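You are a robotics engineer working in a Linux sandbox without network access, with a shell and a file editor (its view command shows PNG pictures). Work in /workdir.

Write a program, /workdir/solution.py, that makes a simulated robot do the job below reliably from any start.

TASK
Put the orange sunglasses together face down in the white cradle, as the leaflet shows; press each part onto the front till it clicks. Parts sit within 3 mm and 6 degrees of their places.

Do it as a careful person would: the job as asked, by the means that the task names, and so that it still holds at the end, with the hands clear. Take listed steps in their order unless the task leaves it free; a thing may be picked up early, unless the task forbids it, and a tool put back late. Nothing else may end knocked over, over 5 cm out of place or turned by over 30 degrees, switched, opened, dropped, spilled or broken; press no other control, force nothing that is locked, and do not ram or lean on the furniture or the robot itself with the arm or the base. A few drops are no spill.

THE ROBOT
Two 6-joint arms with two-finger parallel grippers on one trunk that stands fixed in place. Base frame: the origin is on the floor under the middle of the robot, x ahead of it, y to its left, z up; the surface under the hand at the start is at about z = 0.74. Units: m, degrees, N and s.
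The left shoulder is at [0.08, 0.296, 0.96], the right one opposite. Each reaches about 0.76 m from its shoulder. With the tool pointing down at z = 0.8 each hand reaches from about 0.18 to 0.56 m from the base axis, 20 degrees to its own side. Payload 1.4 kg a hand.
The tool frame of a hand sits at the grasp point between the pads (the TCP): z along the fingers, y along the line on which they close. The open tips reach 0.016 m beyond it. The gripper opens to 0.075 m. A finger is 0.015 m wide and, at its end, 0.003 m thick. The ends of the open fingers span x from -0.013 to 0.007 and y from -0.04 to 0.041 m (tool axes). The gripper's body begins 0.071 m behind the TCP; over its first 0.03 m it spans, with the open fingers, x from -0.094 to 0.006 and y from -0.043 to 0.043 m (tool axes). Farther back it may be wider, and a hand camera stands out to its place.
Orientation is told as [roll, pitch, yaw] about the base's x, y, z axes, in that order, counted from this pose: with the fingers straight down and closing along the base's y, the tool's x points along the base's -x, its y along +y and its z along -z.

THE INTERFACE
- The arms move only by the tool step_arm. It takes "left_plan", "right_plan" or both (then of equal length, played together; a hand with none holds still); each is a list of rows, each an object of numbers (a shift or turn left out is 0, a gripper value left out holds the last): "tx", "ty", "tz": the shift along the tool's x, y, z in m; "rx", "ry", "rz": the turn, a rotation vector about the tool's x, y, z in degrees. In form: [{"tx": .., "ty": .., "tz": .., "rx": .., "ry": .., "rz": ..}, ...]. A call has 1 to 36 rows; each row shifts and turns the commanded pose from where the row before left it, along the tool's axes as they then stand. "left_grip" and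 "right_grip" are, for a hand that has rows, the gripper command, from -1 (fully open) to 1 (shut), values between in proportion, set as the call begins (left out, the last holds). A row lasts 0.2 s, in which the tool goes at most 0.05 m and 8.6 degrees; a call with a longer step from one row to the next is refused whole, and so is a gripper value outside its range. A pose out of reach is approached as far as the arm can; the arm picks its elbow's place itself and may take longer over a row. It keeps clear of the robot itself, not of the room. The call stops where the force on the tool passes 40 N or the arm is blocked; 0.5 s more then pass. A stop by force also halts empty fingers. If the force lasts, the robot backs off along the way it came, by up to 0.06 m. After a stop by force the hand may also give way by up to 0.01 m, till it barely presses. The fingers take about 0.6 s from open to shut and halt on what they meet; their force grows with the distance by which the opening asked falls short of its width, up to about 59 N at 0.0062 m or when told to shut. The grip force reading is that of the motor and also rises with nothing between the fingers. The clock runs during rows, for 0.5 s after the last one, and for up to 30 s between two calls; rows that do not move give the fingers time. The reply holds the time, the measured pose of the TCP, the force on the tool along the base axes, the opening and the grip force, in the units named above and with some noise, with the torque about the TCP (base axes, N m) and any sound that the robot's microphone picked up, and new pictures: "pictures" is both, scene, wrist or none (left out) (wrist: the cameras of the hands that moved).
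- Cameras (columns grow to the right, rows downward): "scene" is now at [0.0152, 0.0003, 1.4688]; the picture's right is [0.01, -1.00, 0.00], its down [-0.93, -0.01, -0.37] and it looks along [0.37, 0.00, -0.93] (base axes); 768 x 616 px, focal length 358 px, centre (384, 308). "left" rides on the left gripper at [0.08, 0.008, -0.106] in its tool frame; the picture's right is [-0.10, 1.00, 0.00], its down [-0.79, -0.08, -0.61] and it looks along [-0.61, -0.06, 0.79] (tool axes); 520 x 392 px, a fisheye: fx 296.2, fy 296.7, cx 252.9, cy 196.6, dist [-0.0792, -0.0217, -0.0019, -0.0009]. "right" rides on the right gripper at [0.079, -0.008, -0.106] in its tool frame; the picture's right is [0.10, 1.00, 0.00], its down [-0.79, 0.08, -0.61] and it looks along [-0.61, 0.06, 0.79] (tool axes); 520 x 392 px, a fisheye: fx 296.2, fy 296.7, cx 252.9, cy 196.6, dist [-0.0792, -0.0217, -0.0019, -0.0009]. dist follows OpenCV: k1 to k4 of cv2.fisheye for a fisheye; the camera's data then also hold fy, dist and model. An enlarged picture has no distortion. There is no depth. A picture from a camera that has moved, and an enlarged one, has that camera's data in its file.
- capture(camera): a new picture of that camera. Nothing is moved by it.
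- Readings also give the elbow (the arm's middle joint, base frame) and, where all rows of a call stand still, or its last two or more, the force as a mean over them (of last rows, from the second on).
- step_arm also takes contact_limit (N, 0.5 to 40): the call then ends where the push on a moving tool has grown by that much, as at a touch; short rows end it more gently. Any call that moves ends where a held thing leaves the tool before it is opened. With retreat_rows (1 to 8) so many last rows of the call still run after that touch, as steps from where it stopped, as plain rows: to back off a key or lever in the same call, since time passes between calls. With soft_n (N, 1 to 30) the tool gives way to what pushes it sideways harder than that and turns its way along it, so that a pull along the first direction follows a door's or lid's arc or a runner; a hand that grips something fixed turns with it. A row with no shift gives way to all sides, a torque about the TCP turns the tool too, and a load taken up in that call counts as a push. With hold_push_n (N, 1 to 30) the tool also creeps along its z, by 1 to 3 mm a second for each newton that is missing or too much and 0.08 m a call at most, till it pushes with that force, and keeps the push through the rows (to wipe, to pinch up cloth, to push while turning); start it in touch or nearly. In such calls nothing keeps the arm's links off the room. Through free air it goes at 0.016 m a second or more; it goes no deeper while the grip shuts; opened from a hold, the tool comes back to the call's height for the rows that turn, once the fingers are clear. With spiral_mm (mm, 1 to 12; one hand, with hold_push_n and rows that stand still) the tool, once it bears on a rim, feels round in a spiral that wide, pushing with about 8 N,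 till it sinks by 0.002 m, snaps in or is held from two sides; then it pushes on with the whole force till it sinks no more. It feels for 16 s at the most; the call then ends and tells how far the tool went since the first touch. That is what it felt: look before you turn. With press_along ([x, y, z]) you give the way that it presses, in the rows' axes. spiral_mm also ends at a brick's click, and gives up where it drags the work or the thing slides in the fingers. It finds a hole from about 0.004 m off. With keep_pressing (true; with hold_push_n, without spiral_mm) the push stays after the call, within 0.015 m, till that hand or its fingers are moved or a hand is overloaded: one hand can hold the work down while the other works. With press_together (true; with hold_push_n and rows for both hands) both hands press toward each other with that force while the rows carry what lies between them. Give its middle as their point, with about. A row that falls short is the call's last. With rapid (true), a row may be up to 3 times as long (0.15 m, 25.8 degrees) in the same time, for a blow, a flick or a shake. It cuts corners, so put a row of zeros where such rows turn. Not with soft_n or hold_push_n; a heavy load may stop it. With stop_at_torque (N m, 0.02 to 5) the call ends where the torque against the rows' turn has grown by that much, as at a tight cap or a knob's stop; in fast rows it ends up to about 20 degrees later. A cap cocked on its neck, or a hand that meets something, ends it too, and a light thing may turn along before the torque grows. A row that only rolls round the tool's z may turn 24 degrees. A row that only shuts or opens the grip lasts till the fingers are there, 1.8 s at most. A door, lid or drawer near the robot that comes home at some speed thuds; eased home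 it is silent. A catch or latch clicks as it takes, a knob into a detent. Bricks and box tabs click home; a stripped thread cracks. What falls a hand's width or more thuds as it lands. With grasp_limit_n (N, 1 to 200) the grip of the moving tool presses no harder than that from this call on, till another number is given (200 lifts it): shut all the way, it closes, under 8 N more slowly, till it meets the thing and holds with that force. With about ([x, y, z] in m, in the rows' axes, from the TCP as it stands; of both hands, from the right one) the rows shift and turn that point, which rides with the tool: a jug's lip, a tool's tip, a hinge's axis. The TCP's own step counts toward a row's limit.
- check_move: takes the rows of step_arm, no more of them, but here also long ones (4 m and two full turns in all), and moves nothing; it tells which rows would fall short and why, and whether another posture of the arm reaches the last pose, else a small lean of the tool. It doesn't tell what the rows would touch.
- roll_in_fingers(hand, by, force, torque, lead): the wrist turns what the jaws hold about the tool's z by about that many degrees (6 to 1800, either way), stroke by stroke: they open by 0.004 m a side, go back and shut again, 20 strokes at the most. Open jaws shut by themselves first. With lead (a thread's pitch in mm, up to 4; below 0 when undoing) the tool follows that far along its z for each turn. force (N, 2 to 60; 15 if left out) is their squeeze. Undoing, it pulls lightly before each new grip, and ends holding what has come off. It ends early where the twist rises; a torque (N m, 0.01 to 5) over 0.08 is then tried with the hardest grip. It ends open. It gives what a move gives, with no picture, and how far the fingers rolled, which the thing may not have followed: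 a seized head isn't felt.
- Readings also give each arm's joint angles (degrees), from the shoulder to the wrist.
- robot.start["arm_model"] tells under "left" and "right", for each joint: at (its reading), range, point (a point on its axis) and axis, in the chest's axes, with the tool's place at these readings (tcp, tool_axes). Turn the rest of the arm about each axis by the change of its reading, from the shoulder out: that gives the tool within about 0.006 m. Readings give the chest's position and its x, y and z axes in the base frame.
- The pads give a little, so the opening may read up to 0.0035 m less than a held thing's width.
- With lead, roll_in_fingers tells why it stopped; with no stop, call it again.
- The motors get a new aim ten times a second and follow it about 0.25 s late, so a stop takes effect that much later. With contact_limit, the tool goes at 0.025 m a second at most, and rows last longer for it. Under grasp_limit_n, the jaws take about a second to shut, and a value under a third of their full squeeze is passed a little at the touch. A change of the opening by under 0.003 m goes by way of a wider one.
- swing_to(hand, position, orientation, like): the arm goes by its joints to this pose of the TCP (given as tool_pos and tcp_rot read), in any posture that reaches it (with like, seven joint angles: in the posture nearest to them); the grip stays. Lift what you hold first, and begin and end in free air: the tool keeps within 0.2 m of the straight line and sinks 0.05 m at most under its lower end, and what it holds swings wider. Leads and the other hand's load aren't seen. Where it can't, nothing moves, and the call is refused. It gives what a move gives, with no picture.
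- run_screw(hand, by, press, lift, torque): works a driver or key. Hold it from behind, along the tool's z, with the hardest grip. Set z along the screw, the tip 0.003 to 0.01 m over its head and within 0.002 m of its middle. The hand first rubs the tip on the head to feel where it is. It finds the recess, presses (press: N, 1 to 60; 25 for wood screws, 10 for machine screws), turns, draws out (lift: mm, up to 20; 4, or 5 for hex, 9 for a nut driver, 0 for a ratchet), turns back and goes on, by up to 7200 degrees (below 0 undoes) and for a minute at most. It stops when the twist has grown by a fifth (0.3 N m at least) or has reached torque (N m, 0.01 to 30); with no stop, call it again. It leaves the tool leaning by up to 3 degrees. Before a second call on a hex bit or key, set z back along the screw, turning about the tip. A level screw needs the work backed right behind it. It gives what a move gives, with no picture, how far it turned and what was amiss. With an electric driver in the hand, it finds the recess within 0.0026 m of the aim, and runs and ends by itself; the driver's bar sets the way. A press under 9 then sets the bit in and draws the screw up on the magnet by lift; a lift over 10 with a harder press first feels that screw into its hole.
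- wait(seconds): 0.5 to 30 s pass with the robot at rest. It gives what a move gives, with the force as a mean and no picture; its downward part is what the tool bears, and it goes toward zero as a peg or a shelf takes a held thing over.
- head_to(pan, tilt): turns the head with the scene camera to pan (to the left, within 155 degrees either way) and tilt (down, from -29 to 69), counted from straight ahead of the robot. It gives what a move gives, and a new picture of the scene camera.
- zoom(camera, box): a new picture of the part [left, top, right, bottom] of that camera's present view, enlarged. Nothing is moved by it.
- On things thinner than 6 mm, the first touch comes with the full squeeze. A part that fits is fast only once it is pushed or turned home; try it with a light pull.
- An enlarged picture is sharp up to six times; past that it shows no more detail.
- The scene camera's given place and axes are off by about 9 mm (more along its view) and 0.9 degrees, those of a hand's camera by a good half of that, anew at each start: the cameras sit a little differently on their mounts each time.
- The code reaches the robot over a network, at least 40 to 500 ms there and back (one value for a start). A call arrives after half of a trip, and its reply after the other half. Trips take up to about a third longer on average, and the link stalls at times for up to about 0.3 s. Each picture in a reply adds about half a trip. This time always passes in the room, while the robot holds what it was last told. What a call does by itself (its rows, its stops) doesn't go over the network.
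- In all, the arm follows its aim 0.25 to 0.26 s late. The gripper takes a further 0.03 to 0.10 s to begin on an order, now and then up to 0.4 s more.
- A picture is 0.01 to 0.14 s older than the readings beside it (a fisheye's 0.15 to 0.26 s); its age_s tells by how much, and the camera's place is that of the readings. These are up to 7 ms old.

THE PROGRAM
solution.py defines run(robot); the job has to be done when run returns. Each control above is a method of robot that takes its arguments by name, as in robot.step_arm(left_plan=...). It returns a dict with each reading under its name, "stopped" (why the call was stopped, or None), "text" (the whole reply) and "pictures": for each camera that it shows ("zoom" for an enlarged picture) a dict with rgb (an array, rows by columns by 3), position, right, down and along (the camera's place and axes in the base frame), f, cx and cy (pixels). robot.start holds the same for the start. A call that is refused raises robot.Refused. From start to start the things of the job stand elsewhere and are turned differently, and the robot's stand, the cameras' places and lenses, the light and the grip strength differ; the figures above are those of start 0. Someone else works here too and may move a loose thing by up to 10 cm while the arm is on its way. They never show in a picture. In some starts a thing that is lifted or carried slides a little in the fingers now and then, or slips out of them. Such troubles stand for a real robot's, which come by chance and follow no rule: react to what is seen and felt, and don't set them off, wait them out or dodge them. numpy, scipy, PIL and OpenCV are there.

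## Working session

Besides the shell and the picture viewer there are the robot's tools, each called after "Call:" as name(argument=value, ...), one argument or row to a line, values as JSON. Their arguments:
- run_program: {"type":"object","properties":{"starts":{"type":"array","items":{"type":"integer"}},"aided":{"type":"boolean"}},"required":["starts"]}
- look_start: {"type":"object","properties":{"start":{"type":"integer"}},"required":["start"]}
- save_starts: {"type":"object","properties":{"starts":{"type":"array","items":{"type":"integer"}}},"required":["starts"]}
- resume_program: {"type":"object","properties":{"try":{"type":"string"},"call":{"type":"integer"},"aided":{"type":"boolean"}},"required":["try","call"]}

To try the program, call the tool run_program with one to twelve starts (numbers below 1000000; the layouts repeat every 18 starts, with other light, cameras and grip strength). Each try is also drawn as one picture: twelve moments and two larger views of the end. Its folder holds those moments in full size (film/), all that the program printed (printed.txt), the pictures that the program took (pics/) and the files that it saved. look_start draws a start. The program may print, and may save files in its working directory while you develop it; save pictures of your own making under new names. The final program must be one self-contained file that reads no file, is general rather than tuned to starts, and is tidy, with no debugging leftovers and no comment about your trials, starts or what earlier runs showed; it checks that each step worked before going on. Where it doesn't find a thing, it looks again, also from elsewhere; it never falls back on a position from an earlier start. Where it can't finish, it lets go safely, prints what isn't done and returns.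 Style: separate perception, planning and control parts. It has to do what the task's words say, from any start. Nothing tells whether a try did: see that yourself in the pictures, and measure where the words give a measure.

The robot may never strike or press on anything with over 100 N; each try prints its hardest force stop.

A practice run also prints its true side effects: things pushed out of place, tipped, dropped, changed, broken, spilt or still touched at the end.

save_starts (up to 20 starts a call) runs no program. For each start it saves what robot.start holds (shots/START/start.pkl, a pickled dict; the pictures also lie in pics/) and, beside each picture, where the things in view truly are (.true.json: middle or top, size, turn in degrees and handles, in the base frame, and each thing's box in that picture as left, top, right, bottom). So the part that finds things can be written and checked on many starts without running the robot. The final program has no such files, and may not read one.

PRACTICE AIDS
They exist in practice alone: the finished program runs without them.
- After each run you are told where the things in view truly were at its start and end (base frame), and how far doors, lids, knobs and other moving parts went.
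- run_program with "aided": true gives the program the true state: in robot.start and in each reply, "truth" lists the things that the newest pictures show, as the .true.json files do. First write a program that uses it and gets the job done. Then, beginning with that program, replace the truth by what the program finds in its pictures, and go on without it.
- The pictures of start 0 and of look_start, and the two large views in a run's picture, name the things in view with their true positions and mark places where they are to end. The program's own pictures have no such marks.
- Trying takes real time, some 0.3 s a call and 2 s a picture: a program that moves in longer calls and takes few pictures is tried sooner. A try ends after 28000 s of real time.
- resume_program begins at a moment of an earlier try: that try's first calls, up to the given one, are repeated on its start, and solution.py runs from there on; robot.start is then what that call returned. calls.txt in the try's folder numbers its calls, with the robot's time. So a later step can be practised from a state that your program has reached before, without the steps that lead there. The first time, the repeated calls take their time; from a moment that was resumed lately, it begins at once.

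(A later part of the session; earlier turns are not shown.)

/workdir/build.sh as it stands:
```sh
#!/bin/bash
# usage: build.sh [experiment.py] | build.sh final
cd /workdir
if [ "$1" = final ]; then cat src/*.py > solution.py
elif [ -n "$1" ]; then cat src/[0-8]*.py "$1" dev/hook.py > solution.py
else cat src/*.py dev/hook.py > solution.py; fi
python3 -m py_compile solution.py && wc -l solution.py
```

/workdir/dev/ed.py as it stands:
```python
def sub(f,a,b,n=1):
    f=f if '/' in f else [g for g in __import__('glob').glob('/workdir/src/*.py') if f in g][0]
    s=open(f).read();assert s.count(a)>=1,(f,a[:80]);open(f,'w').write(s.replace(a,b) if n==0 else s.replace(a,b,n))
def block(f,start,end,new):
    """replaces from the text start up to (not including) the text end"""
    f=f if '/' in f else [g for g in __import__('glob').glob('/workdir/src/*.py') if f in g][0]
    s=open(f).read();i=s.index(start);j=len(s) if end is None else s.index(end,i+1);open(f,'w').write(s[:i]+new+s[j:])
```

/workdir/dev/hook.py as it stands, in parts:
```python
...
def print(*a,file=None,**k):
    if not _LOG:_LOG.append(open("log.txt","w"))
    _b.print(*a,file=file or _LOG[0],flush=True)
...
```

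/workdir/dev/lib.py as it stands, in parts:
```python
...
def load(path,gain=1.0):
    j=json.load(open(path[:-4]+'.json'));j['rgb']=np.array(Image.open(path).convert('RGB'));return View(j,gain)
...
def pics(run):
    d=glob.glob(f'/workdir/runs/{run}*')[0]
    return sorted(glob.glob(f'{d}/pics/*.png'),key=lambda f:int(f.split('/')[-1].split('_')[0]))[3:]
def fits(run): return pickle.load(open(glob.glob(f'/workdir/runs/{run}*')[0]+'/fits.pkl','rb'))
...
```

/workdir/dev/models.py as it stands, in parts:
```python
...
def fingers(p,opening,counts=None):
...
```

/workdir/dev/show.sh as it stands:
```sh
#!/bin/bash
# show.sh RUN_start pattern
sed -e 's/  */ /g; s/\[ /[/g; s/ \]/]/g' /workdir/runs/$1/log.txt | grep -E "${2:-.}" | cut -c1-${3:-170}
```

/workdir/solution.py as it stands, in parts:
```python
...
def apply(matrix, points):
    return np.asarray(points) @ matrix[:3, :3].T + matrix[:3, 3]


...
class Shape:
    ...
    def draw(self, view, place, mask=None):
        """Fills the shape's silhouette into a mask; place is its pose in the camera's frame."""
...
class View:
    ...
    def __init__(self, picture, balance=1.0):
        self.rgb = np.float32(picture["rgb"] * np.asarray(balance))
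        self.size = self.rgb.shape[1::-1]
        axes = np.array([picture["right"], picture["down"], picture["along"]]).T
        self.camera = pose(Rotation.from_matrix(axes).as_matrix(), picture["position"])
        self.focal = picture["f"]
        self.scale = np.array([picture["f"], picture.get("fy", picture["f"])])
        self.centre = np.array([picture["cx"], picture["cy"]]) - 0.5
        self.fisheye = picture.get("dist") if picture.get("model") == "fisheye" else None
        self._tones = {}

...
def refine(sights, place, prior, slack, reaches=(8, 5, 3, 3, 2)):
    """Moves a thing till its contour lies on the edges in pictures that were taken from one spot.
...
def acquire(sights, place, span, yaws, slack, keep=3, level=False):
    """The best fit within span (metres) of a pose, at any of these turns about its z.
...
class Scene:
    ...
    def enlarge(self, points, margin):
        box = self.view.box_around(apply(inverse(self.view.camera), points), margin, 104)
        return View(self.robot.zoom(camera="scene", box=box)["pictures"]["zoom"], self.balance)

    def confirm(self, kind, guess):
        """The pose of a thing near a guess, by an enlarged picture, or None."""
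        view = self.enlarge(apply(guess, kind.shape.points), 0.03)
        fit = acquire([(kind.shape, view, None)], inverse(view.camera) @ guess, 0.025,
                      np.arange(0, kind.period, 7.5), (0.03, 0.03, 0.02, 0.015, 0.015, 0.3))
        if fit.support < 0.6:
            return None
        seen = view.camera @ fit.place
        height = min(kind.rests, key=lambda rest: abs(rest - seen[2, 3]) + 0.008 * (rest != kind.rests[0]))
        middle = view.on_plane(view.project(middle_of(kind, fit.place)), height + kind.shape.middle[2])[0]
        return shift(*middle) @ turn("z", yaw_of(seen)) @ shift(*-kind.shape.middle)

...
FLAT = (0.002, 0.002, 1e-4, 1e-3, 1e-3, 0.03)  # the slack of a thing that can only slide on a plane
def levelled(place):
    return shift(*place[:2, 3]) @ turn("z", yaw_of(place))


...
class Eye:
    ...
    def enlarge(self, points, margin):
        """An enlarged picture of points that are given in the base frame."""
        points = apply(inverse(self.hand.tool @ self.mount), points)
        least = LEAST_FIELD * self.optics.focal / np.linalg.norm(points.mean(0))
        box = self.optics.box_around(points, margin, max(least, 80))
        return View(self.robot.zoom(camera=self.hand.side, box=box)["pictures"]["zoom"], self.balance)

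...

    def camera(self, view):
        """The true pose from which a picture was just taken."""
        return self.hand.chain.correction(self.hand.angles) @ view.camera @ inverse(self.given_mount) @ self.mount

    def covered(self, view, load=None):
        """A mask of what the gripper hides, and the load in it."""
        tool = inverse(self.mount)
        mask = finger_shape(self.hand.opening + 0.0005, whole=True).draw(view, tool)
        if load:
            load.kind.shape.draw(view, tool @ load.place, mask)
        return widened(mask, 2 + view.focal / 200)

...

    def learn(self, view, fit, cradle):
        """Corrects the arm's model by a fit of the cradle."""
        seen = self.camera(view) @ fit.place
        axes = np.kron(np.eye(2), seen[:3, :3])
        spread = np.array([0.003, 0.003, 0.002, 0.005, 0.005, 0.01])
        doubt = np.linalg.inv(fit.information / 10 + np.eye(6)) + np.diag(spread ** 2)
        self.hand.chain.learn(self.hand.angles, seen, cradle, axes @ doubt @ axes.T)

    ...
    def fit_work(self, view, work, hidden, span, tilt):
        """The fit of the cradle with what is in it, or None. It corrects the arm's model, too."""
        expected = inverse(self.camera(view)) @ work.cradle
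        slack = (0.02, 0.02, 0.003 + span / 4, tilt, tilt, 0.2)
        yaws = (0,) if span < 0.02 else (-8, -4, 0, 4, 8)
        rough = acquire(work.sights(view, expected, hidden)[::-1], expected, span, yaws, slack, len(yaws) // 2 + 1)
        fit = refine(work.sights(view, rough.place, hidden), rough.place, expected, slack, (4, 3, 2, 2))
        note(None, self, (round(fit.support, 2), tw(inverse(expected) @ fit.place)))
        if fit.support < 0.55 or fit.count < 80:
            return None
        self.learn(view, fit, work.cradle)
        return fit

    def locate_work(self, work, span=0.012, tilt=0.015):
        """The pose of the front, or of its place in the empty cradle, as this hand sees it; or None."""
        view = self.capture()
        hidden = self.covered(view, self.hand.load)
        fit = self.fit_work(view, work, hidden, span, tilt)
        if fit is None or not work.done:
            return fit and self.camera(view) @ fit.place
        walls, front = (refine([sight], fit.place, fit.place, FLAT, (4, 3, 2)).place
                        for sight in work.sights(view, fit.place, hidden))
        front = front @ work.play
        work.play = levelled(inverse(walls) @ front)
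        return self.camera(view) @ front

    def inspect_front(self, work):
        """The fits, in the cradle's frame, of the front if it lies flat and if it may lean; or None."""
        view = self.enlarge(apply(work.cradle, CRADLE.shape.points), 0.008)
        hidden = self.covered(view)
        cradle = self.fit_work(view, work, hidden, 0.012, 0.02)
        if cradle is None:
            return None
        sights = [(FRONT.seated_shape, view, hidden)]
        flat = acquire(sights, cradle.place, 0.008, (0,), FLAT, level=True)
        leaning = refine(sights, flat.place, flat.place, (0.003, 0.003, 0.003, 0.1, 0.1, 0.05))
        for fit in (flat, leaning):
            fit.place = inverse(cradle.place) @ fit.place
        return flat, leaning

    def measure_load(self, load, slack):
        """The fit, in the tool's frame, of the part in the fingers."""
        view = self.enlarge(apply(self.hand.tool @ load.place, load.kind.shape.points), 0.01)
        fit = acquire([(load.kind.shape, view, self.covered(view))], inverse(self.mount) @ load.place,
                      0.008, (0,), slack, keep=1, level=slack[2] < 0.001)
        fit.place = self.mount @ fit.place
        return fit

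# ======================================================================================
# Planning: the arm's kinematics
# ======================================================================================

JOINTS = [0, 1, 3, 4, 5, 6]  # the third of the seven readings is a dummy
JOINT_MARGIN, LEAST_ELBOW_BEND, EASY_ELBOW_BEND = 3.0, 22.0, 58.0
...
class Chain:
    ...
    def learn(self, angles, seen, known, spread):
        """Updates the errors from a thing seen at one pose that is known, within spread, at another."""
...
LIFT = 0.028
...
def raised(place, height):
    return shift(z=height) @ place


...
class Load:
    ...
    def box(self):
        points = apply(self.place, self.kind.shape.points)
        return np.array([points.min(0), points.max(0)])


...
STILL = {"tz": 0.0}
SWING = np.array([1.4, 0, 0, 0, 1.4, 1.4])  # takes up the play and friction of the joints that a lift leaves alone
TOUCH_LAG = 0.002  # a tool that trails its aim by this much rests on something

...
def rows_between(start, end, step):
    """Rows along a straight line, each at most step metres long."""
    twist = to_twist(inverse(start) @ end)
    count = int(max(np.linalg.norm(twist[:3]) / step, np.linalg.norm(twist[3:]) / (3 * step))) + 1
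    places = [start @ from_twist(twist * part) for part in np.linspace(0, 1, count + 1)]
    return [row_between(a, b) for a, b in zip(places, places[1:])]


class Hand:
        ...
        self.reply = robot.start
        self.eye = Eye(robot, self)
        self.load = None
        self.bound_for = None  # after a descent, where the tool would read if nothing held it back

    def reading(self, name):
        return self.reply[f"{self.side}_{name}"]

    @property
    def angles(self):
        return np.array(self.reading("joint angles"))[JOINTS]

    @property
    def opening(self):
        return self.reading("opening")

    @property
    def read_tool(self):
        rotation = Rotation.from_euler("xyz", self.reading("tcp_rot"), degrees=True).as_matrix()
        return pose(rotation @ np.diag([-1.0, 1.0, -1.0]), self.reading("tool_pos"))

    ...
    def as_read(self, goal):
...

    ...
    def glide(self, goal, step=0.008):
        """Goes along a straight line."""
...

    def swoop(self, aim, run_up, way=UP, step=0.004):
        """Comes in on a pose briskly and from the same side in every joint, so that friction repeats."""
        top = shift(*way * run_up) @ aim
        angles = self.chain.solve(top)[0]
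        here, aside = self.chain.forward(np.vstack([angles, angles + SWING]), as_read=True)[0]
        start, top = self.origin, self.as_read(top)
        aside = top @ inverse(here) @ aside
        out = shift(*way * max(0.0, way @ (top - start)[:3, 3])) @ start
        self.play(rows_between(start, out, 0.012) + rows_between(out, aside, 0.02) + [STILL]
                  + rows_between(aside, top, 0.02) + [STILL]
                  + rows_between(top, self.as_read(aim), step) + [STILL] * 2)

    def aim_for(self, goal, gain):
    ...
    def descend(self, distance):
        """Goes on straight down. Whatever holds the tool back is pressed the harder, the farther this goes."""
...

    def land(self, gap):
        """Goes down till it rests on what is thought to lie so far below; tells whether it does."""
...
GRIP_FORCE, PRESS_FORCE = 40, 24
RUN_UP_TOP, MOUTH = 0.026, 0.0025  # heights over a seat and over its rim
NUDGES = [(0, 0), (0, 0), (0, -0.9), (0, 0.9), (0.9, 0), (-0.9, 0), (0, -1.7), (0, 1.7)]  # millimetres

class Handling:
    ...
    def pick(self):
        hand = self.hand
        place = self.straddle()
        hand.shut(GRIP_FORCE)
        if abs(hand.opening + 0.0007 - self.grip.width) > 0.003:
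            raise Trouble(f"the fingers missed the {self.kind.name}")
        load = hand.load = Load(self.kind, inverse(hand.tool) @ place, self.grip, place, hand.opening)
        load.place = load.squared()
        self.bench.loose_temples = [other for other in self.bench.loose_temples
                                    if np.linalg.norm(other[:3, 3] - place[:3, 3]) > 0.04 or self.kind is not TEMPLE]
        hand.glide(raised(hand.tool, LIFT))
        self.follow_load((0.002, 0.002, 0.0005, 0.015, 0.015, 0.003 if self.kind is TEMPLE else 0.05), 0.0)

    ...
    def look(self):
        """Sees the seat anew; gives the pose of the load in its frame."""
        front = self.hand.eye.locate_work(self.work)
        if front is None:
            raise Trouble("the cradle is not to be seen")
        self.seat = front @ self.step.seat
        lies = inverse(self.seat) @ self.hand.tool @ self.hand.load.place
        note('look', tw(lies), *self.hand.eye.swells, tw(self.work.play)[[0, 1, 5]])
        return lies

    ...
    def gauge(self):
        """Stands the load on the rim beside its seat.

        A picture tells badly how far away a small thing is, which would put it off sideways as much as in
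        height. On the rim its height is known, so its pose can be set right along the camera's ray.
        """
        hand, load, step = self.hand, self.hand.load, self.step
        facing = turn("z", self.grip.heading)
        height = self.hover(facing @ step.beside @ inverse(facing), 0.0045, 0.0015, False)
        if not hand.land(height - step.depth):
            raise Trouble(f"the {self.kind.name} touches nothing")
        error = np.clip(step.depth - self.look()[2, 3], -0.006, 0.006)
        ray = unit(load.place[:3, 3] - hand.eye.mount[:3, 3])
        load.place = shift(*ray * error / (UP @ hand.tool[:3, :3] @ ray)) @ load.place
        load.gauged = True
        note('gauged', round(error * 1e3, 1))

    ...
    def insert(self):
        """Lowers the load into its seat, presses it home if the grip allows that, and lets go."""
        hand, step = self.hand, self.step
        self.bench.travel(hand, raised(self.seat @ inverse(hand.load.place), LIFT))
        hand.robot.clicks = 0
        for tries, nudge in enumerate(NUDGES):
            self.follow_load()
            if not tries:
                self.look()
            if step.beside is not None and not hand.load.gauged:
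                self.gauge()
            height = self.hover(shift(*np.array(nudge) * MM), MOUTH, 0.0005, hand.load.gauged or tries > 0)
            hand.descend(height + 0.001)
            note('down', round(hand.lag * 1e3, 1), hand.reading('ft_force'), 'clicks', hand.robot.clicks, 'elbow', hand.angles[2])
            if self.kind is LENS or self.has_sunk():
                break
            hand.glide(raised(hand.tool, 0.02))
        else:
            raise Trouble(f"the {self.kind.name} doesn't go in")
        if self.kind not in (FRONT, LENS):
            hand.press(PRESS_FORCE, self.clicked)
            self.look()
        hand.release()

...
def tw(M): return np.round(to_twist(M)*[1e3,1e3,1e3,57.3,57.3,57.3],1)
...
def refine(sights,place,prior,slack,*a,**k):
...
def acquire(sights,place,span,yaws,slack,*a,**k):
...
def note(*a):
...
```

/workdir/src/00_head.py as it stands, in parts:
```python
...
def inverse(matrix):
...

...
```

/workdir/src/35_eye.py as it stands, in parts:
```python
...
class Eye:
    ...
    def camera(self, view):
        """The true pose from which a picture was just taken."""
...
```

```bash
cd /workdir; cat > dev/t13.py <<'EOF'
exec(open('/workdir/dev/lib.py').read())
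run='019';F=fits(run);P=pics(run)
given=inverse(F[3]['prior'])
print(np.round(given,4))
import re
T={}
for l in open('runs/019_start2/trace.txt'):
    m=re.match(r'(\d+) \w+ (\w+) .* t [\d.]+ (\[.*?\])',l)
    if m:T[int(m.group(1))]=(m.group(2),np.array(eval(m.group(3))))
for l in open('runs/019_start2/log.txt'):
    m=re.match(r'\[(\d+) f(\d+) p(\d+)\] look',l)
    if m and T.get(int(m.group(1))-1,[0])[0]=='right':
        n,p=int(m.group(1)),int(m.group(3))
        v=load(P[p]);t=v.camera@inverse(given)
        print(n,np.round((t[:3,3]-T[n-1][1])*1e3,1),np.round(t[:3,:3].T@(t[:3,3]-T[n-1][1])*1e3,1))
EOF
python3 dev/t13.py | awk 'NR<5||NR%4==0'; sed -n 285,292p runs/019_start2/calls.txt | cut -c1-300
```

```text
[[ 0.0985 -0.7864 -0.6098  0.0804]
 [ 0.9951  0.0794  0.0584 -0.0086]
 [ 0.0025 -0.6126  0.7904 -0.1059]
 [ 0.      0.      0.      1.    ]]
156 [0.2 0.3 0.2] [-0.3  0.3 -0.2]
164 [0.  0.  0.2] [-0.1  0.  -0.2]
189 [-1.8 -0.1  0.2] [ 0.   1.8 -0.2]
197 [-2.  -0.2  0.1] [ 0.1  2.  -0.2]
207 [-1.5  0.1  0.6] [-0.4  1.5 -0.5]
217 [-1.8 -0.   0.3] [-0.2  1.8 -0.2]
225 [-1.6 -0.2  0.1] [ 0.1  1.6 -0.2]
233 [-1.6 -0.3  0.3] [ 0.   1.7 -0.4]
268 [-1.5 -0.3  0. ] [ 0.2  1.5 -0.1]
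277 [-1.5 -0.4  0.1] [ 0.3  1.5 -0.3]
285 [-1.8 -0.3  0.1] [ 0.3  1.8 -0.2]
312 [-0.3  0.3  0.6] [-0.1  0.4 -0.7]
320 [-0.4  0.2  0.6] [ 0.   0.3 -0.7]
348 [0.  0.1 0.4] [-0.1  0.1 -0.4]
356 [0.1 0.3 0.1] [-0.1  0.3 -0. ]
366 [-0.1  0.4  0.5] [-0.1  0.4 -0.5]
374 [-0.1  0.2  0.1] [ 0.1  0.2 -0.1]
382 [-0.1 -0.1  0.4] [-0.  -0.1 -0.5]
285 597.3 s capture
286 601.0 s step_arm
287 601.3 s capture
288 603.4 s step_arm
289 603.6 s capture
290 606.6 s step_arm
291 608.6 s step_arm
292 616.5 s step_arm
```

```bash
cd /workdir; cat > /tmp/e.py <<'EOF'
exec(open('dev/ed.py').read())
block('35_eye','    def camera(self, view):','    def covered','''    @property
    def camera(self):
        return self.hand.tool @ self.mount

''')
sub('35_eye','points = apply(inverse(self.hand.tool @ self.mount), points)','points = apply(inverse(self.camera), points)')
sub('35_eye','self.camera(view)','self.camera',0)
sub('35_eye','load.kind.shape.draw(view, tool @ load.place, mask)','load.kind.held_shape.draw(view, tool @ load.place, mask)')
sub('35_eye','def learn(self, view, fit, cradle)','def learn(self, fit, cradle)')
sub('35_eye','self.learn(view, fit, work.cradle)','self.learn(fit, work.cradle)')
sub('35_eye','rough = acquire(work.sights(view, expected, hidden)[::-1], expected, span, yaws, slack, len(yaws) // 2 + 1)',
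'''sights = work.sights(view, expected, hidden)
        rough = acquire(sights[1:] + sights[:1], expected, span, yaws, slack, len(yaws) // 2 + 1)''')
block('35_eye','        walls, front = (refine','    def inspect_front','''        sights = work.sights(view, fit.place, hidden)
        walls = refine(sights[:1], fit.place, fit.place, (0.002, 0.002, 0.001, 0.005, 0.005, 0.03), (4, 3, 2))
        front = refine(sights[1:], walls.place, walls.place, FLAT, (6, 4, 3, 2))
        if front.support < 0.5:
            front = acquire(sights[1:], walls.place, 0.02, (-8, -4, 0, 4, 8), FLAT, level=True)
        note(None, self, (*self.swells, round(walls.support, 2), round(front.support, 2)))
        if front.support < 0.5:
            return None
        place = front.place @ work.play
        work.play = levelled(inverse(walls.place) @ place)
        return self.camera @ place

''')
block('35_eye','    def measure_load',None,'''    def measure_load(self, load, slack):
        """The fit, in the tool's frame, of the part in the fingers."""
        shape = load.kind.held_shape
        view = self.enlarge(apply(self.hand.tool @ load.place, shape.points), 0.01)
        sights, expected = [(shape, view, self.covered(view))], inverse(self.mount) @ load.place
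        fit = refine(sights, expected, expected, slack, (12, 8, 5, 3, 3, 2))
        for span, wider in ((0.008, slack), (0.015, (0.006, 0.006, 0.006, 0.2, 0.2, 0.15))):
            if fit.support < 0.8:
                moved = acquire(sights, expected, span, (0,), wider, keep=1, level=wider[2] < 0.001)
                fit = moved if moved.support > fit.support + 0.1 else fit
        fit.place = self.mount @ fit.place
        return fit
''')
sub('45_plan','points = apply(self.place, self.kind.shape.points)','points = apply(self.place, self.kind.held_shape.points)')
sub('60_job','''        if fit.support < 0.6:
            fit = eye.measure_load(load, (0.006, 0.006, 0.006, 0.2, 0.2, 0.1))
''','')
sub('50_hand','TOUCH_LAG = 0.002  # a tool that trails its aim by this much rests on something','TOUCH_LAG, TOUCH_FORCE = 0.002, 6.0  # a tool that trails its aim so far, or bears so much, rests on something')
sub('50_hand','''                  + rows_between(top, self.as_read(aim), step) + [STILL] * 2)
''','''                  + rows_between(top, end, step) + [STILL] * 2)
        short = (self.read_tool - end)[2, 3]
        if short > TOUCH_LAG and self.reading("ft_force")[2] > TOUCH_FORCE:
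            self.bound_for = raised(self.read_tool, -short)
''')
sub('50_hand','start, top = self.origin, self.as_read(top)','start, top, end = self.origin, self.as_read(top), self.as_read(aim)')
sub('60_job','''            hand.descend(height + 0.001)
''','''            hand.descend(max(0.001, height - hand.lag - step.depth + min(step.depth + 0.001, FIRST_DEPTH)))
''')
sub('60_job','hand.glide(raised(hand.tool, 0.02))','hand.glide(raised(hand.tool, LIFT))')
sub('60_job','RUN_UP_TOP, MOUTH = 0.026, 0.0025  # heights over a seat and over its rim','''RUN_UP_TOP, MOUTH = 0.026, 0.0025  # heights over a seat and over its rim
FIRST_DEPTH = 0.0065  # a part is sent no deeper till it is seen to have gone in''')
sub('60_job',"note('look', tw(lies), *self.hand.eye.swells, tw(self.work.play)[[0, 1, 5]])","note('look', tw(lies), *self.hand.eye.swells, tw(self.work.play)[[0, 1, 5]], self.hand.reading('ft_force')[2], 'TOUCH' * (self.hand.lag > 0))")
sub('60_job','if not hand.land(height - step.depth):','if not hand.land(height - hand.lag - step.depth):')
EOF
python3 /tmp/e.py && ./build.sh && grep -n "bound_for" solution.py
```

```text
1811 solution.py
1253:        self.bound_for = None  # after a descent, where the tool would read if nothing held it back
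1278:        return self.read_tool if self.bound_for is None else self.bound_for
1292:            self.bound_for = None
1324:            self.bound_for = raised(self.read_tool, -short)
1347:        self.bound_for = end
```

Call:
run_program(
  starts=[0,1,3],
  aided=true,
)

```text
start 0: the program ran to its end; ended at 74 s after 45 calls; force stops 0; side effects: gl front is still touched; picture: runs/020_start0/film.png
truly, at the start (base frame, m): frame front middle [0.533, 0.283, 0.771], turned -83.0 degrees; sun lens middle [0.328, 0.321, 0.766], turned -62.0 degrees; sun lens middle [0.371, 0.242, 0.766], turned -62.0 degrees; nose pad middle [0.365, -0.057, 0.746], turned 61.0 degrees; brow bar middle [0.561, 0.12, 0.746], turned 107.0 degrees; temple arm middle [0.478, -0.18, 0.82], turned -94.0 degrees; temple arm middle [0.474, -0.24, 0.82], turned -94.0 degrees; lens holder middle [0.349, 0.281, 0.752], turned -62.0 degrees; frame rest middle [0.53, 0.283, 0.752], turned -83.0 degrees; temple holder middle [0.485, -0.21, 0.75], turned -94.0 degrees
truly, at the end (base frame, m): frame front middle [0.458, 0.051, 0.805], turned -91.0 degrees; sun lens middle [0.328, 0.321, 0.766], turned -62.0 degrees; sun lens middle [0.371, 0.242, 0.766], turned -62.0 degrees; nose pad middle [0.365, -0.057, 0.746], turned 61.0 degrees; brow bar middle [0.561, 0.12, 0.746], turned 107.0 degrees; temple arm middle [0.478, -0.18, 0.82], turned -94.0 degrees; temple arm middle [0.474, -0.24, 0.82], turned -94.0 degrees; frame rest middle [0.53, 0.283, 0.752], turned -83.0 degrees; lens holder middle [0.349, 0.281, 0.752], turned -62.0 degrees; temple holder middle [0.485, -0.21, 0.75], turned -94.0 degrees; leaflet middle [0.752, -0.045, 0.873], turned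 -89.0 degrees
                                                                                                       ~~~~~~~~^~~~~~~~~~~~~~~~~~~~~
TypeError: can't multiply sequence by non-int of type 'numpy.bool'

start 1: the program ran to its end; ended at 79 s after 44 calls; force stops 0; side effects: gl front is still touched; picture: runs/020_start1/film.png
truly, at the start (base frame, m): frame front middle [0.438, 0.137, 0.771], turned -70.0 degrees; sun lens middle [0.233, 0.176, 0.766], turned -97.0 degrees; sun lens middle [0.222, 0.087, 0.766], turned -97.0 degrees; nose pad middle [0.359, -0.325, 0.746], turned 134.0 degrees; brow bar middle [0.248, -0.066, 0.746], turned -55.0 degrees; temple arm middle [0.453, -0.165, 0.82], turned -82.0 degrees; temple arm middle [0.461, -0.224, 0.82], turned -82.0 degrees; lens holder middle [0.227, 0.132, 0.752], turned -97.0 degrees; frame rest middle [0.435, 0.136, 0.752], turned -70.0 degrees; temple holder middle [0.466, -0.193, 0.75], turned -82.0 degrees; leaflet middle [0.671, -0.031, 0.873], turned -85.0 degrees
truly, at the end (base frame, m): frame front middle [0.36, -0.048, 0.805], turned -90.0 degrees; sun lens middle [0.233, 0.176, 0.766], turned -97.0 degrees; sun lens middle [0.222, 0.087, 0.766], turned -97.0 degrees; nose pad middle [0.359, -0.325, 0.746], turned 134.0 degrees; brow bar middle [0.248, -0.066, 0.746], turned -55.0 degrees; temple arm middle [0.453, -0.165, 0.82], turned -82.0 degrees; temple arm middle [0.461, -0.224, 0.82], turned -82.0 degrees; temple holder middle [0.466, -0.193, 0.75], turned -82.0 degrees; frame rest middle [0.435, 0.136, 0.752], turned -70.0 degrees; lens holder middle [0.227, 0.132, 0.752], turned -97.0 degrees; leaflet middle [0.671, -0.031, 0.873],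 turned -85.0 degrees
                                                                                                       ~~~~~~~~^~~~~~~~~~~~~~~~~~~~~
TypeError: can't multiply sequence by non-int of type 'numpy.bool'

start 3: the program ran to its end; ended at 70 s after 45 calls; force stops 0; side effects: gl front is still touched; picture: runs/020_start3/film.png
truly, at the start (base frame, m): frame front middle [0.532, 0.377, 0.771], turned -62.0 degrees; sun lens middle [0.375, 0.278, 0.766], turned -107.0 degrees; sun lens middle [0.349, 0.192, 0.766], turned -107.0 degrees; nose pad middle [0.554, 0.219, 0.746], turned 28.0 degrees; brow bar middle [0.349, -0.093, 0.746], turned 49.0 degrees; temple arm middle [0.437, -0.075, 0.82], turned -59.0 degrees; temple arm middle [0.469, -0.127, 0.82], turned -59.0 degrees; lens holder middle [0.362, 0.235, 0.752], turned -107.0 degrees; frame rest middle [0.529, 0.376, 0.752], turned -62.0 degrees; temple holder middle [0.461, -0.096, 0.75], turned -59.0 degrees; head block middle [0.417, 0.85, 0.766], turned -90.0 degrees
truly, at the end (base frame, m): frame front middle [0.457, 0.101, 0.804], turned -91.0 degrees; sun lens middle [0.375, 0.278, 0.766], turned -107.0 degrees; sun lens middle [0.349, 0.192, 0.766], turned -107.0 degrees; nose pad middle [0.554, 0.219, 0.746], turned 28.0 degrees; brow bar middle [0.349, -0.093, 0.746], turned 49.0 degrees; temple arm middle [0.437, -0.075, 0.82], turned -59.0 degrees; temple arm middle [0.469, -0.127, 0.82], turned -59.0 degrees; lens holder middle [0.362, 0.235, 0.752], turned -107.0 degrees; temple holder middle [0.461, -0.096, 0.75], turned -59.0 degrees; frame rest middle [0.529, 0.376, 0.752], turned -62.0 degrees; leaflet middle [0.764, 0.099,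 0.873], turned -101.0 degrees
                                                                                                       ~~~~~~~~^~~~~~~~~~~~~~~~~~~~~
TypeError: can't multiply sequence by non-int of type 'numpy.bool'
```

```bash
cd /workdir; sed -i "s/'TOUCH' \* (self.hand.lag > 0)/'TOUCH' * int(self.hand.lag > 0)/" src/60_job.py; ./build.sh; python3 -m pyflakes solution.py 2>/dev/null | head
```

```text
1811 solution.py
```

Call:
run_program(
  starts=[0,1],
  aided=true,
)

```text
start 0: the program ran to its end; ended at 754 s after 452 calls; force stops 0; side effects: none; picture: runs/021_start0/film.png
truly, at the start (base frame, m): frame front middle [0.533, 0.283, 0.771], turned -83.0 degrees; sun lens middle [0.328, 0.321, 0.766], turned -62.0 degrees; sun lens middle [0.371, 0.242, 0.766], turned -62.0 degrees; nose pad middle [0.365, -0.057, 0.746], turned 61.0 degrees; brow bar middle [0.561, 0.12, 0.746], turned 107.0 degrees; temple arm middle [0.478, -0.18, 0.82], turned -94.0 degrees; temple arm middle [0.474, -0.24, 0.82], turned -94.0 degrees; lens holder middle [0.349, 0.281, 0.752], turned -62.0 degrees; frame rest middle [0.53, 0.283, 0.752], turned -83.0 degrees; temple holder middle [0.485, -0.21, 0.75], turned -94.0 degrees
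truly, at the end (base frame, m): frame front middle [0.455, 0.051, 0.772], turned -96.0 degrees; sun lens middle [0.449, 0.017, 0.77], turned -95.0 degrees; sun lens middle [0.455, 0.086, 0.77], turned -95.0 degrees; nose pad middle [0.457, 0.051, 0.776], turned -94.0 degrees; brow bar middle [0.478, 0.049, 0.776], turned 84.0 degrees; temple arm middle [0.465, 0.118, 0.839], turned -95.0 degrees; temple arm middle [0.409, -0.076, 0.742], turned -15.0 degrees; lens holder middle [0.349, 0.281, 0.752], turned -62.0 degrees; temple holder middle [0.485, -0.21, 0.75], turned -94.0 degrees; temple bar middle [0.485, 0.78, 0.748], turned -90.0 degrees; frame rest middle [0.53, 0.283, 0.752], turned -83.0 degrees

start 1: the program ran to its end; ended at 369 s after 213 calls; force stops 0; side effects: none; picture: runs/021_start1/film.png
truly, at the start (base frame, m): frame front middle [0.438, 0.137, 0.771], turned -70.0 degrees; sun lens middle [0.233, 0.176, 0.766], turned -97.0 degrees; sun lens middle [0.222, 0.087, 0.766], turned -97.0 degrees; nose pad middle [0.359, -0.325, 0.746], turned 134.0 degrees; brow bar middle [0.248, -0.066, 0.746], turned -55.0 degrees; temple arm middle [0.453, -0.165, 0.82], turned -82.0 degrees; temple arm middle [0.461, -0.224, 0.82], turned -82.0 degrees; lens holder middle [0.227, 0.132, 0.752], turned -97.0 degrees; frame rest middle [0.435, 0.136, 0.752], turned -70.0 degrees; temple holder middle [0.466, -0.193, 0.75], turned -82.0 degrees; leaflet middle [0.671, -0.031, 0.873], turned -85.0 degrees
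truly, at the end (base frame, m): frame front middle [0.36, -0.049, 0.769], turned -90.0 degrees; sun lens middle [0.357, -0.084, 0.767], turned -90.0 degrees; sun lens middle [0.222, 0.087, 0.766], turned -97.0 degrees; nose pad middle [0.359, -0.325, 0.746], turned 134.0 degrees; brow bar middle [0.248, -0.066, 0.746], turned -55.0 degrees; temple arm middle [0.453, -0.165, 0.82], turned -82.0 degrees; temple arm middle [0.461, -0.224, 0.82], turned -82.0 degrees; head block middle [0.317, 0.7, 0.766], turned -90.0 degrees; temple bar middle [0.385, 0.68, 0.748], turned -90.0 degrees; temple bar middle [0.439, 0.68, 0.748], turned -90.0 degrees; tier beam middle [0.262, 0.779, 0.752], turned -90.0 degrees; temple bar middle [0.493, 0.68, 0.748], turned -90.0 degrees; lens holder middle [0.227, 0.132, 0.752], turned -97.0 degrees; temple holder middle [0.466, -0.193, 0.75], turned -82.0 degrees
```

```bash
cd /workdir; dev/show.sh 021_start1 '.' 150 | grep -vE "seen|locate" | cut -c1-150
```

```text
[7 f1 p2] calib 1.0 [4.1 0.9 -0.5 0.1 0.2 0.3]
[14 f3 p5] calib 1.0 [-1.4 2.8 2.9 -0.1 -0.1 0.4]
[18 f6 p9] cradle (334.4,-44.2,762.0 yaw -89.4 tilt 0.0)
[22 f10 p12] cradle (334.6,-44.2,762.1 yaw -89.4 tilt 0.1) [0.5 -0. 0.3 0.8 -0.3 -0.4 -14.5 3.1]
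[27 f14 p15] cradle (334.6,-44.2,762.2 yaw -89.4 tilt 0.2) [0.2 0.2 0.6 1.8 1.1 -0.4 -10.7 5.2]
[30 f15 p17] found ['(407.5,141.3,764.0 yaw -69.0 tilt 0.0)']
[30 f15 p17] == front left lean 0 heading 0 cost 0 False
[41 f19 p21] load 0.99 0.4 0.0213 [-0.4 -0.3 0.4 0.1 0. -0.1] [-0. -0.7 0.5 0.3 0.2 -0.2]
[43 f20 p22] load 0.99 0.1 0.0213 [0. -0. -0. 0.1 -0.1 0.1] [-0. -0.7 0.5 0.5 0.2 -0.1]
[44 f22 p23] look [-1.9 -1.9 34.2 -0.1 -0.3 -0.7] 0.92 [2.8 -0.3 -0.5 0.2 0. 0.1] [0. 0. 0.] -0.4 
[46 f24 p24] look [0.2 2.4 9.1 0.3 0.5 5.8] 0.98 [1. -0.4 -0.6 0.1 -0.3 0.1] [0. 0. 0.] 2.5 
[48 f26 p25] look [-0.2 0.4 6.6 0.2 -0.2 4.7] 0.99 [0.2 0.6 -0.2 0. -0.1 0.1] [0. 0. 0.] 2.1 
[49 f26 p25] land 2.8 [-0.1, 1.1, 8.6]
[50 f28 p26] look [-0.5 0.1 2.1 0.1 -0.2 4.8] 1.0 [0.5 -0.6 -1. 0. -0.1 -0.1] [0. 0. 0.] 8.6 TOUCH
[50 f28 p26] gauged -0.1
[52 f30 p27] look [0.1 -0.8 4.6 -0.4 0.3 -0.] 0.99 [-0.3 0.1 0.3 0. -0.2 0.1] [0. 0. 0.] 2.2 
[54 f32 p28] look [0.4 -1.1 3.2 -0.2 0. 0.1] 1.0 [-0.1 -0.1 0.2 0.1 -0.1 0.1] [0. 0. 0.] 1.4 
[56 f34 p29] look [0.5 0.8 5.7 0.3 -0.2 0.2] 0.98 [0.3 -0.3 -0.3 -0. -0.1 0.] [0. 0. 0.] 1.8 
[58 f36 p30] look [-0.4 0.3 3.8 0.2 -0. 0.1] 1.0 [-0. 0.2 -0.1 -0. -0. -0.] [0. 0. 0.] 1.9 
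[59 f36 p30] down 2.2 [0.0, 0.0, 5.6] clicks 0 elbow 66.0
[60 f38 p31] look [-1. -0.1 1.5 -0. 0.1 0.1] 1.0 [-0.5 -0. -0.3 0.1 -0.1 0.1] [0. 0. 0.] 5.6 TOUCH
[62 f39 p32] load 0.94 0.1 0.0213 [0. -0.1 0.1 -0.4 0.3 0.2] [0. -0.7 0.5 -0.1 0.6 0.1]
[64 f41 p33] look [0.1 -0.1 10. 0.1 -0.3 -0.2] 0.98 [0.1 0.1 0.1 -0.1 0.1 0.1] [0. 0. 0.] 2.3 
[66 f43 p34] look [-0.7 -0.5 5.7 -0. 0.1 0.2] 1.0 [0.1 0.1 0.1 -0.1 -0.1 0.] [0. 0. 0.] 1.7 
[68 f45 p35] look [-0.6 0.8 5.8 0.1 -0.1 0.2] 0.99 [0.2 -0.2 -0.1 -0. -0. -0.] [0. 0. 0.] 2.2 
[70 f47 p36] look [-0.4 0.3 4.2 -0. 0.1 0.1] 1.0 [0.3 -0.3 -0.1 -0. -0.1 -0.] [0. 0. 0.] 0.6 
[71 f47 p36] down 1.1 [2.0, -1.7, 4.9] clicks 0 elbow 65.6
[72 f49 p37] look [-0.7 0. 0.2 -0.2 0.1 0.1] 0.99 [0.1 -0.2 -0.1 0.1 -0.1 -0.] [0. 0. 0.] 4.9 TOUCH
[76 f53 p38] front 0.81 [-0.7 -0.2 0. 0. -0. 0.3] 0.82 [-0.7 -0.2 0.1 0.9 -0. 0.2]
[80 f55 p41] found ['(207.2,180.6,764.0 yaw -95.4 tilt 0.0)', '(198.3,91.5,764.0 yaw -95.4 tilt 0.0)']
[80 f55 p41] == right lens left lean 5 heading -90 cost 7 False
[90 f59 p45] load 0.9 0.9 0.0398 [0.5 0.8 -0.1 0.6 -0.1 0.6] [0.9 -0. -0.1 0.5 0.2 0.3]
[92 f60 p46] load 0.82 0.3 0.0398 [0.9 -0.2 -0.8 0.7 0.4 -0.1] [1.8 -0.2 -0.9 1.2 0.6 0.2]
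[93 f64 p47] look [1.6 -0.4 28.4 -0.2 -0.7 -0.8] 0.91 [0.1 -0.4 0.6 -0.1 -0.2 -0.] 0.99 0.9 [-0.9 -0.1 0.7] -0.5 
[95 f68 p48] look [-1.2 -2. 16.2 0.3 1. 0.7] 0.9 [-1.3 1.3 0.2 -0.1 -0.1 0.1] 0.95 0.86 [-1. -0.2 0.5] 0.8 
[97 f72 p49] look [0.5 0.1 14. 0.4 0.1 -0.1] 0.89 [-0.8 0.9 0.1 -0.2 -0.1 0.1] 0.93 0.83 [-1. -0.2 0.6] 2.3 
[99 f76 p50] look [0.1 -0.4 3.4 -0.1 0.2 0.1] 0.85 [0.2 -0. 0.1 -0.2 -0.1 -0.] 0.93 0.79 [-0.9 -0.3 0.4] 1.0 
[100 f76 p50] down 1.7 [2.5, -4.3, 7.6] clicks 0 elbow 56.9
[106 f76 p50] finger 1.8 [-0.3, -0.9, 3.4] 1
[110 f77 p52] found ['(198.3,91.5,764.0 yaw -95.4 tilt 0.0)']
[110 f77 p52] == left lens left lean 0 heading -90 cost 0 False
[124 f82 p57] TROUBLE the fingers missed the lens
[130 f83 p59] found ['(198.3,91.5,764.0 yaw -95.4 tilt 0.0)']
[130 f83 p59] == left lens left lean 0 heading -90 cost 0 False
[144 f88 p64] TROUBLE the fingers missed the lens
[152 f91 p68] temples moved ['(454.9,-225.8,760.0 yaw -82.1 tilt 0.0)', '(445.4,-165.5,760.0 yaw -82.2 tilt 0.0)']
[152 f91 p68] found ['(199.8,82.7,764.0 yaw 84.5 tilt 0.0)']
[152 f91 p68] == left lens left lean 0 heading -90 cost 0 False
[166 f96 p73] TROUBLE the fingers missed the lens
[172 f97 p75] found ['(199.8,82.6,764.0 yaw 84.5 tilt 0.0)']
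[172 f97 p75] == left lens left lean 0 heading -90 cost 0 False
[186 f102 p80] TROUBLE the fingers missed the lens
[194 f105 p84] temples moved ['(449.9,-206.6,760.0 yaw -83.4 tilt 0.0)', '(441.1,-147.5,760.0 yaw -83.0 tilt 0.0)']
[194 f105 p84] found ['(199.9,99.2,764.0 yaw 84.5 tilt 0.0)']
[194 f105 p84] == left lens left lean 0 heading -90 cost 0 False
[208 f110 p89] TROUBLE the fingers missed the lens
Stopped, as the fingers missed the lens. Not fitted: left lens, nose pad, brow bar, left temple, right temple.
END frame front [0.36, -0.049, 0.769] -90.0 0
END sun lens [0.357, -0.084, 0.767] -90.0 0
END sun lens [0.222, 0.087, 0.766] -97.0 0
END nose pad [0.359, -0.325, 0.746] 134.0 0
END brow bar [0.248, -0.066, 0.746] -55.0 0
END temple arm [0.453, -0.165, 0.82] -82.0 0
END temple arm [0.461, -0.224, 0.82] -82.0 0
```

```bash
cd /workdir; dev/show.sh 021_start0 '==|gauged|down|press|finger|front|TROUBLE|load|Stopped|moved' 150
```

```text
[30 f15 p17] == front left lean 10 heading 0 cost 7 False
[40 f19 p21] load 0.95 1.2 0.0211 [1.1 0.6 0.2 -0.1 -0. -0.2] [-0. 0.1 1.6 0.2 -0. 0.2]
[42 f20 p22] load 0.95 0.0 0.0211 [0. 0. -0. 0. 0.1 0.] [0. 0.1 1.6 0.3 0.1 0.2]
[49 f28 p26] gauged -0.1
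[58 f36 p30] down 1.9 [0.3, -0.7, 6.9] clicks 0 elbow 68.1
[63 f42 p32] front 0.92 [0.7 -0.1 0. 0. -0. -0.] 0.92 [0.7 -0. -0.2 0.3 -0.1 -0.1]
[67 f44 p35] == right lens left lean 10 heading -90 cost 9 False
[76 f48 p39] load 0.85 0.9 0.0398 [-0.4 0.7 -0.3 -0.1 -0.1 -0.3] [0.3 0. 0.9 -0.3 -0.2 -0.1]
[78 f51 p40] load 0.75 0.3 0.0398 [0.9 -0.2 -0.9 0. -0. 0.6] [1.3 -0.2 0.1 -0.3 -0.2 0.5]
[84 f63 p43] down 1.9 [4.1, -3.8, 7.8] clicks 0 elbow 58.1
[90 f63 p43] finger 1.4 [0.0, -1.0, 3.3] 1
[94 f64 p45] == left lens left lean 0 heading -90 cost 0 False
[103 f68 p49] load 0.9 0.6 0.0398 [0.8 -0. -0.1 -0.2 -0.2 0.1] [1.4 -0. 0.4 -0.1 0.1 -0.1]
[105 f71 p50] load 0.72 0.3 0.0398 [0.7 -0.2 -0.7 0.8 0.2 0.2] [2.2 -0.2 -0.3 0.6 0.3 0.1]
[113 f87 p54] down 1.7 [1.0, -0.5, 7.3] clicks 0 elbow 66.0
[119 f87 p54] finger 2.3 [-0.9, 0.5, 4.3] 0
[120 f87 p54] press 5.0 [1.4, -2.5, 10.2] 1
[124 f88 p56] == nose pad right lean 0 heading 180 cost 25 (338.4,8.8,740.0 yaw 120.0 tilt 0.0)
[132 f91 p59] TROUBLE the fingers missed the nose pad
[139 f92 p61] == nose pad right lean 0 heading 180 cost 25 (342.4,12.8,740.0 yaw 120.0 tilt 0.0)
[149 f96 p65] load 0.88 0.5 0.015 [-0.3 -0.5 -0. 0. -0. -0.1] [-0.3 0.7 1. -0.1 -0. -0.1]
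[158 f97 p67] == nose pad left lean 10 heading 0 cost 7 False
[167 f103 p71] load 0.98 0.6 0.0129 [0.5 2.1 -3. 0.5 -0.1 -1.1] [0.5 3.6 -2. 0.4 -0.1 -1.1]
[170 f104 p72] load 0.89 0.1 0.0129 [-0. 0.3 -0.4 -0.1 0.1 0.3] [0.5 3.9 -2.4 0.2 -0. -0.8]
[178 f120 p76] gauged 3.5
[187 f136 p80] down 1.3 [1.9, -0.9, 5.7] clicks 1 elbow 61.2
[193 f141 p83] == brow bar left lean 25 heading -90 cost 21 False
[203 f145 p87] load 1.0 1.1 0.0082 [1.7 0.1 0.1 -0.3 -0.1 0.] [-0.2 0.1 0.6 -0.3 0.5 0.]
[205 f146 p88] load 0.99 0.1 0.0082 [0.3 -0.1 -0.2 -0.4 -0.1 -0.] [0.2 0. 0.4 -0.6 0.3 0.]
[214 f166 p93] gauged 0.3
[223 f182 p97] down 0.2 [-6.9, 2.1, 4.6] clicks 1 elbow 67.7
[230 f188 p101] == left temple right lean 50 heading 0 cost 35 False
[240 f192 p105] load 0.96 0.7 0.0044 [0. 1.1 0. -0.1 0.4 0.] [0. -1.3 0.4 -0.2 0.4 0.]
[242 f193 p106] load 0.99 0.7 0.0044 [-0.3 1.1 0.1 -0.2 0.1 4.5] [-0.3 -0.2 0.5 -0.4 0.4 4.5]
[249 f209 p110] gauged -2.3
[256 f221 p113] down -0.2 [-0.6, 0.7, 2.9] clicks 0 elbow 62.6
[258 f225 p114] press 1.8 [-0.6, 1.9, 7.1] 1
[265 f230 p117] == right temple right lean 20 heading 0 cost 14 False
[275 f236 p121] load 0.97 2.1 0.0044 [-0.4 1.7 0.6 0.1 0.6 8.6] [-0.4 1. 2.1 0.1 0.6 8.6]
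[277 f237 p122] load 0.93 1.2 0.0044 [-0.2 1.6 0. -0.4 0.1 0.5] [-0.9 2.6 2.1 -0.3 0.6 9.1]
[284 f253 p126] gauged -3.9
[295 f273 p131] down 5.2 [0.6, 2.4, 13.0] clicks 0 elbow 63.7
[298 f278 p133] load 0.93 0.6 0.0044 [0.3 0.9 0. -0.2 -0.2 0.6] [-1.1 6.5 -1.8 -0.4 0.4 9.6]
[311 f302 p139] down 5.5 [0.7, 2.6, 13.0] clicks 0 elbow 63.8
[314 f307 p141] load 0.93 0.7 0.0044 [0.4 1. -0. -0.2 -0.2 0.6] [-1. 6.6 -1.8 -0.5 0.3 9.7]
[323 f323 p145] down 8.3 [-2.8, -0.4, 18.5] clicks 0 elbow 64.4
[326 f328 p147] load 0.95 0.3 0.0044 [0.2 0.5 -0. 0. -0.1 0.3] [-1.2 6.1 -1.8 -0.2 0.5 9.4]
[333 f340 p150] down 7.9 [0.2, 1.0, 16.1] clicks 0 elbow 64.2
[336 f345 p152] load 0.95 0.2 0.0044 [-0. 0.3 0. 0. 0. -1.1] [-1.4 5.8 -1.8 -0.2 0.6 8.]
[341 f353 p154] down 1.4 [-0.2, 1.7, 7.3] clicks 0 elbow 63.3
[343 f357 p155] press 4.4 [1.7, 2.0, 11.9] 0
[344 f357 p155] press 7.4 [-2.5, -1.4, 15.4] 0
[345 f357 p155] press 10.0 [-0.6, 0.0, 17.2] 0
[346 f357 p155] press 12.3 [-0.8, -1.1, 18.1] 0
[347 f357 p155] press 13.4 [0.3, -2.1, 16.8] 0
[348 f357 p155] press 14.4 [2.3, -2.7, 16.6] 0
[349 f357 p155] press 12.8 [3.2, -2.5, 12.7] 0
[350 f357 p155] press 13.1 [3.5, -2.6, 12.6] 0
[351 f357 p155] press 13.8 [3.4, -2.2, 12.0] 0
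[352 f357 p155] press 14.5 [3.5, -2.3, 11.1] 0
[353 f357 p155] press 14.0 [4.7, -3.6, 12.2] 0
[354 f357 p155] press 13.7 [4.9, -2.7, 10.8] 0
[355 f357 p155] press 12.0 [5.7, -3.1, 9.2] 0
[356 f357 p155] press -0.2 [-0.6, -0.1, 1.0] 0
[357 f357 p155] press -2.0 [-1.4, -1.5, 1.2] 0
[358 f357 p155] press -0.7 [-2.5, -2.4, 3.5] 0
[359 f357 p155] press 1.4 [-0.4, -1.7, 5.8] 0
[360 f357 p155] press 2.5 [0.4, -0.5, 7.6] 0
[361 f357 p155] press 4.8 [-1.8, -2.1, 13.2] 0
[362 f357 p155] press 7.9 [-0.2, -0.6, 21.6] 0
[363 f357 p155] press 11.1 [-4.5, -3.3, 25.7] 0
[367 f361 p156] TROUBLE the right temple didn't click
[390 f375 p175] == right temple left lean 25 heading 0 cost 18 False
[392 f376 p176] TROUBLE the temple is not where it was
[414 f389 p194] TROUBLE no temple is to be seen
[434 f404 p214] TROUBLE no temple is to be seen
[451 f416 p231] TROUBLE no temple is to be seen
Stopped, as no temple is to be seen. Not fitted: right temple.
END frame front [0.455, 0.051, 0.772] -96.0 0
```

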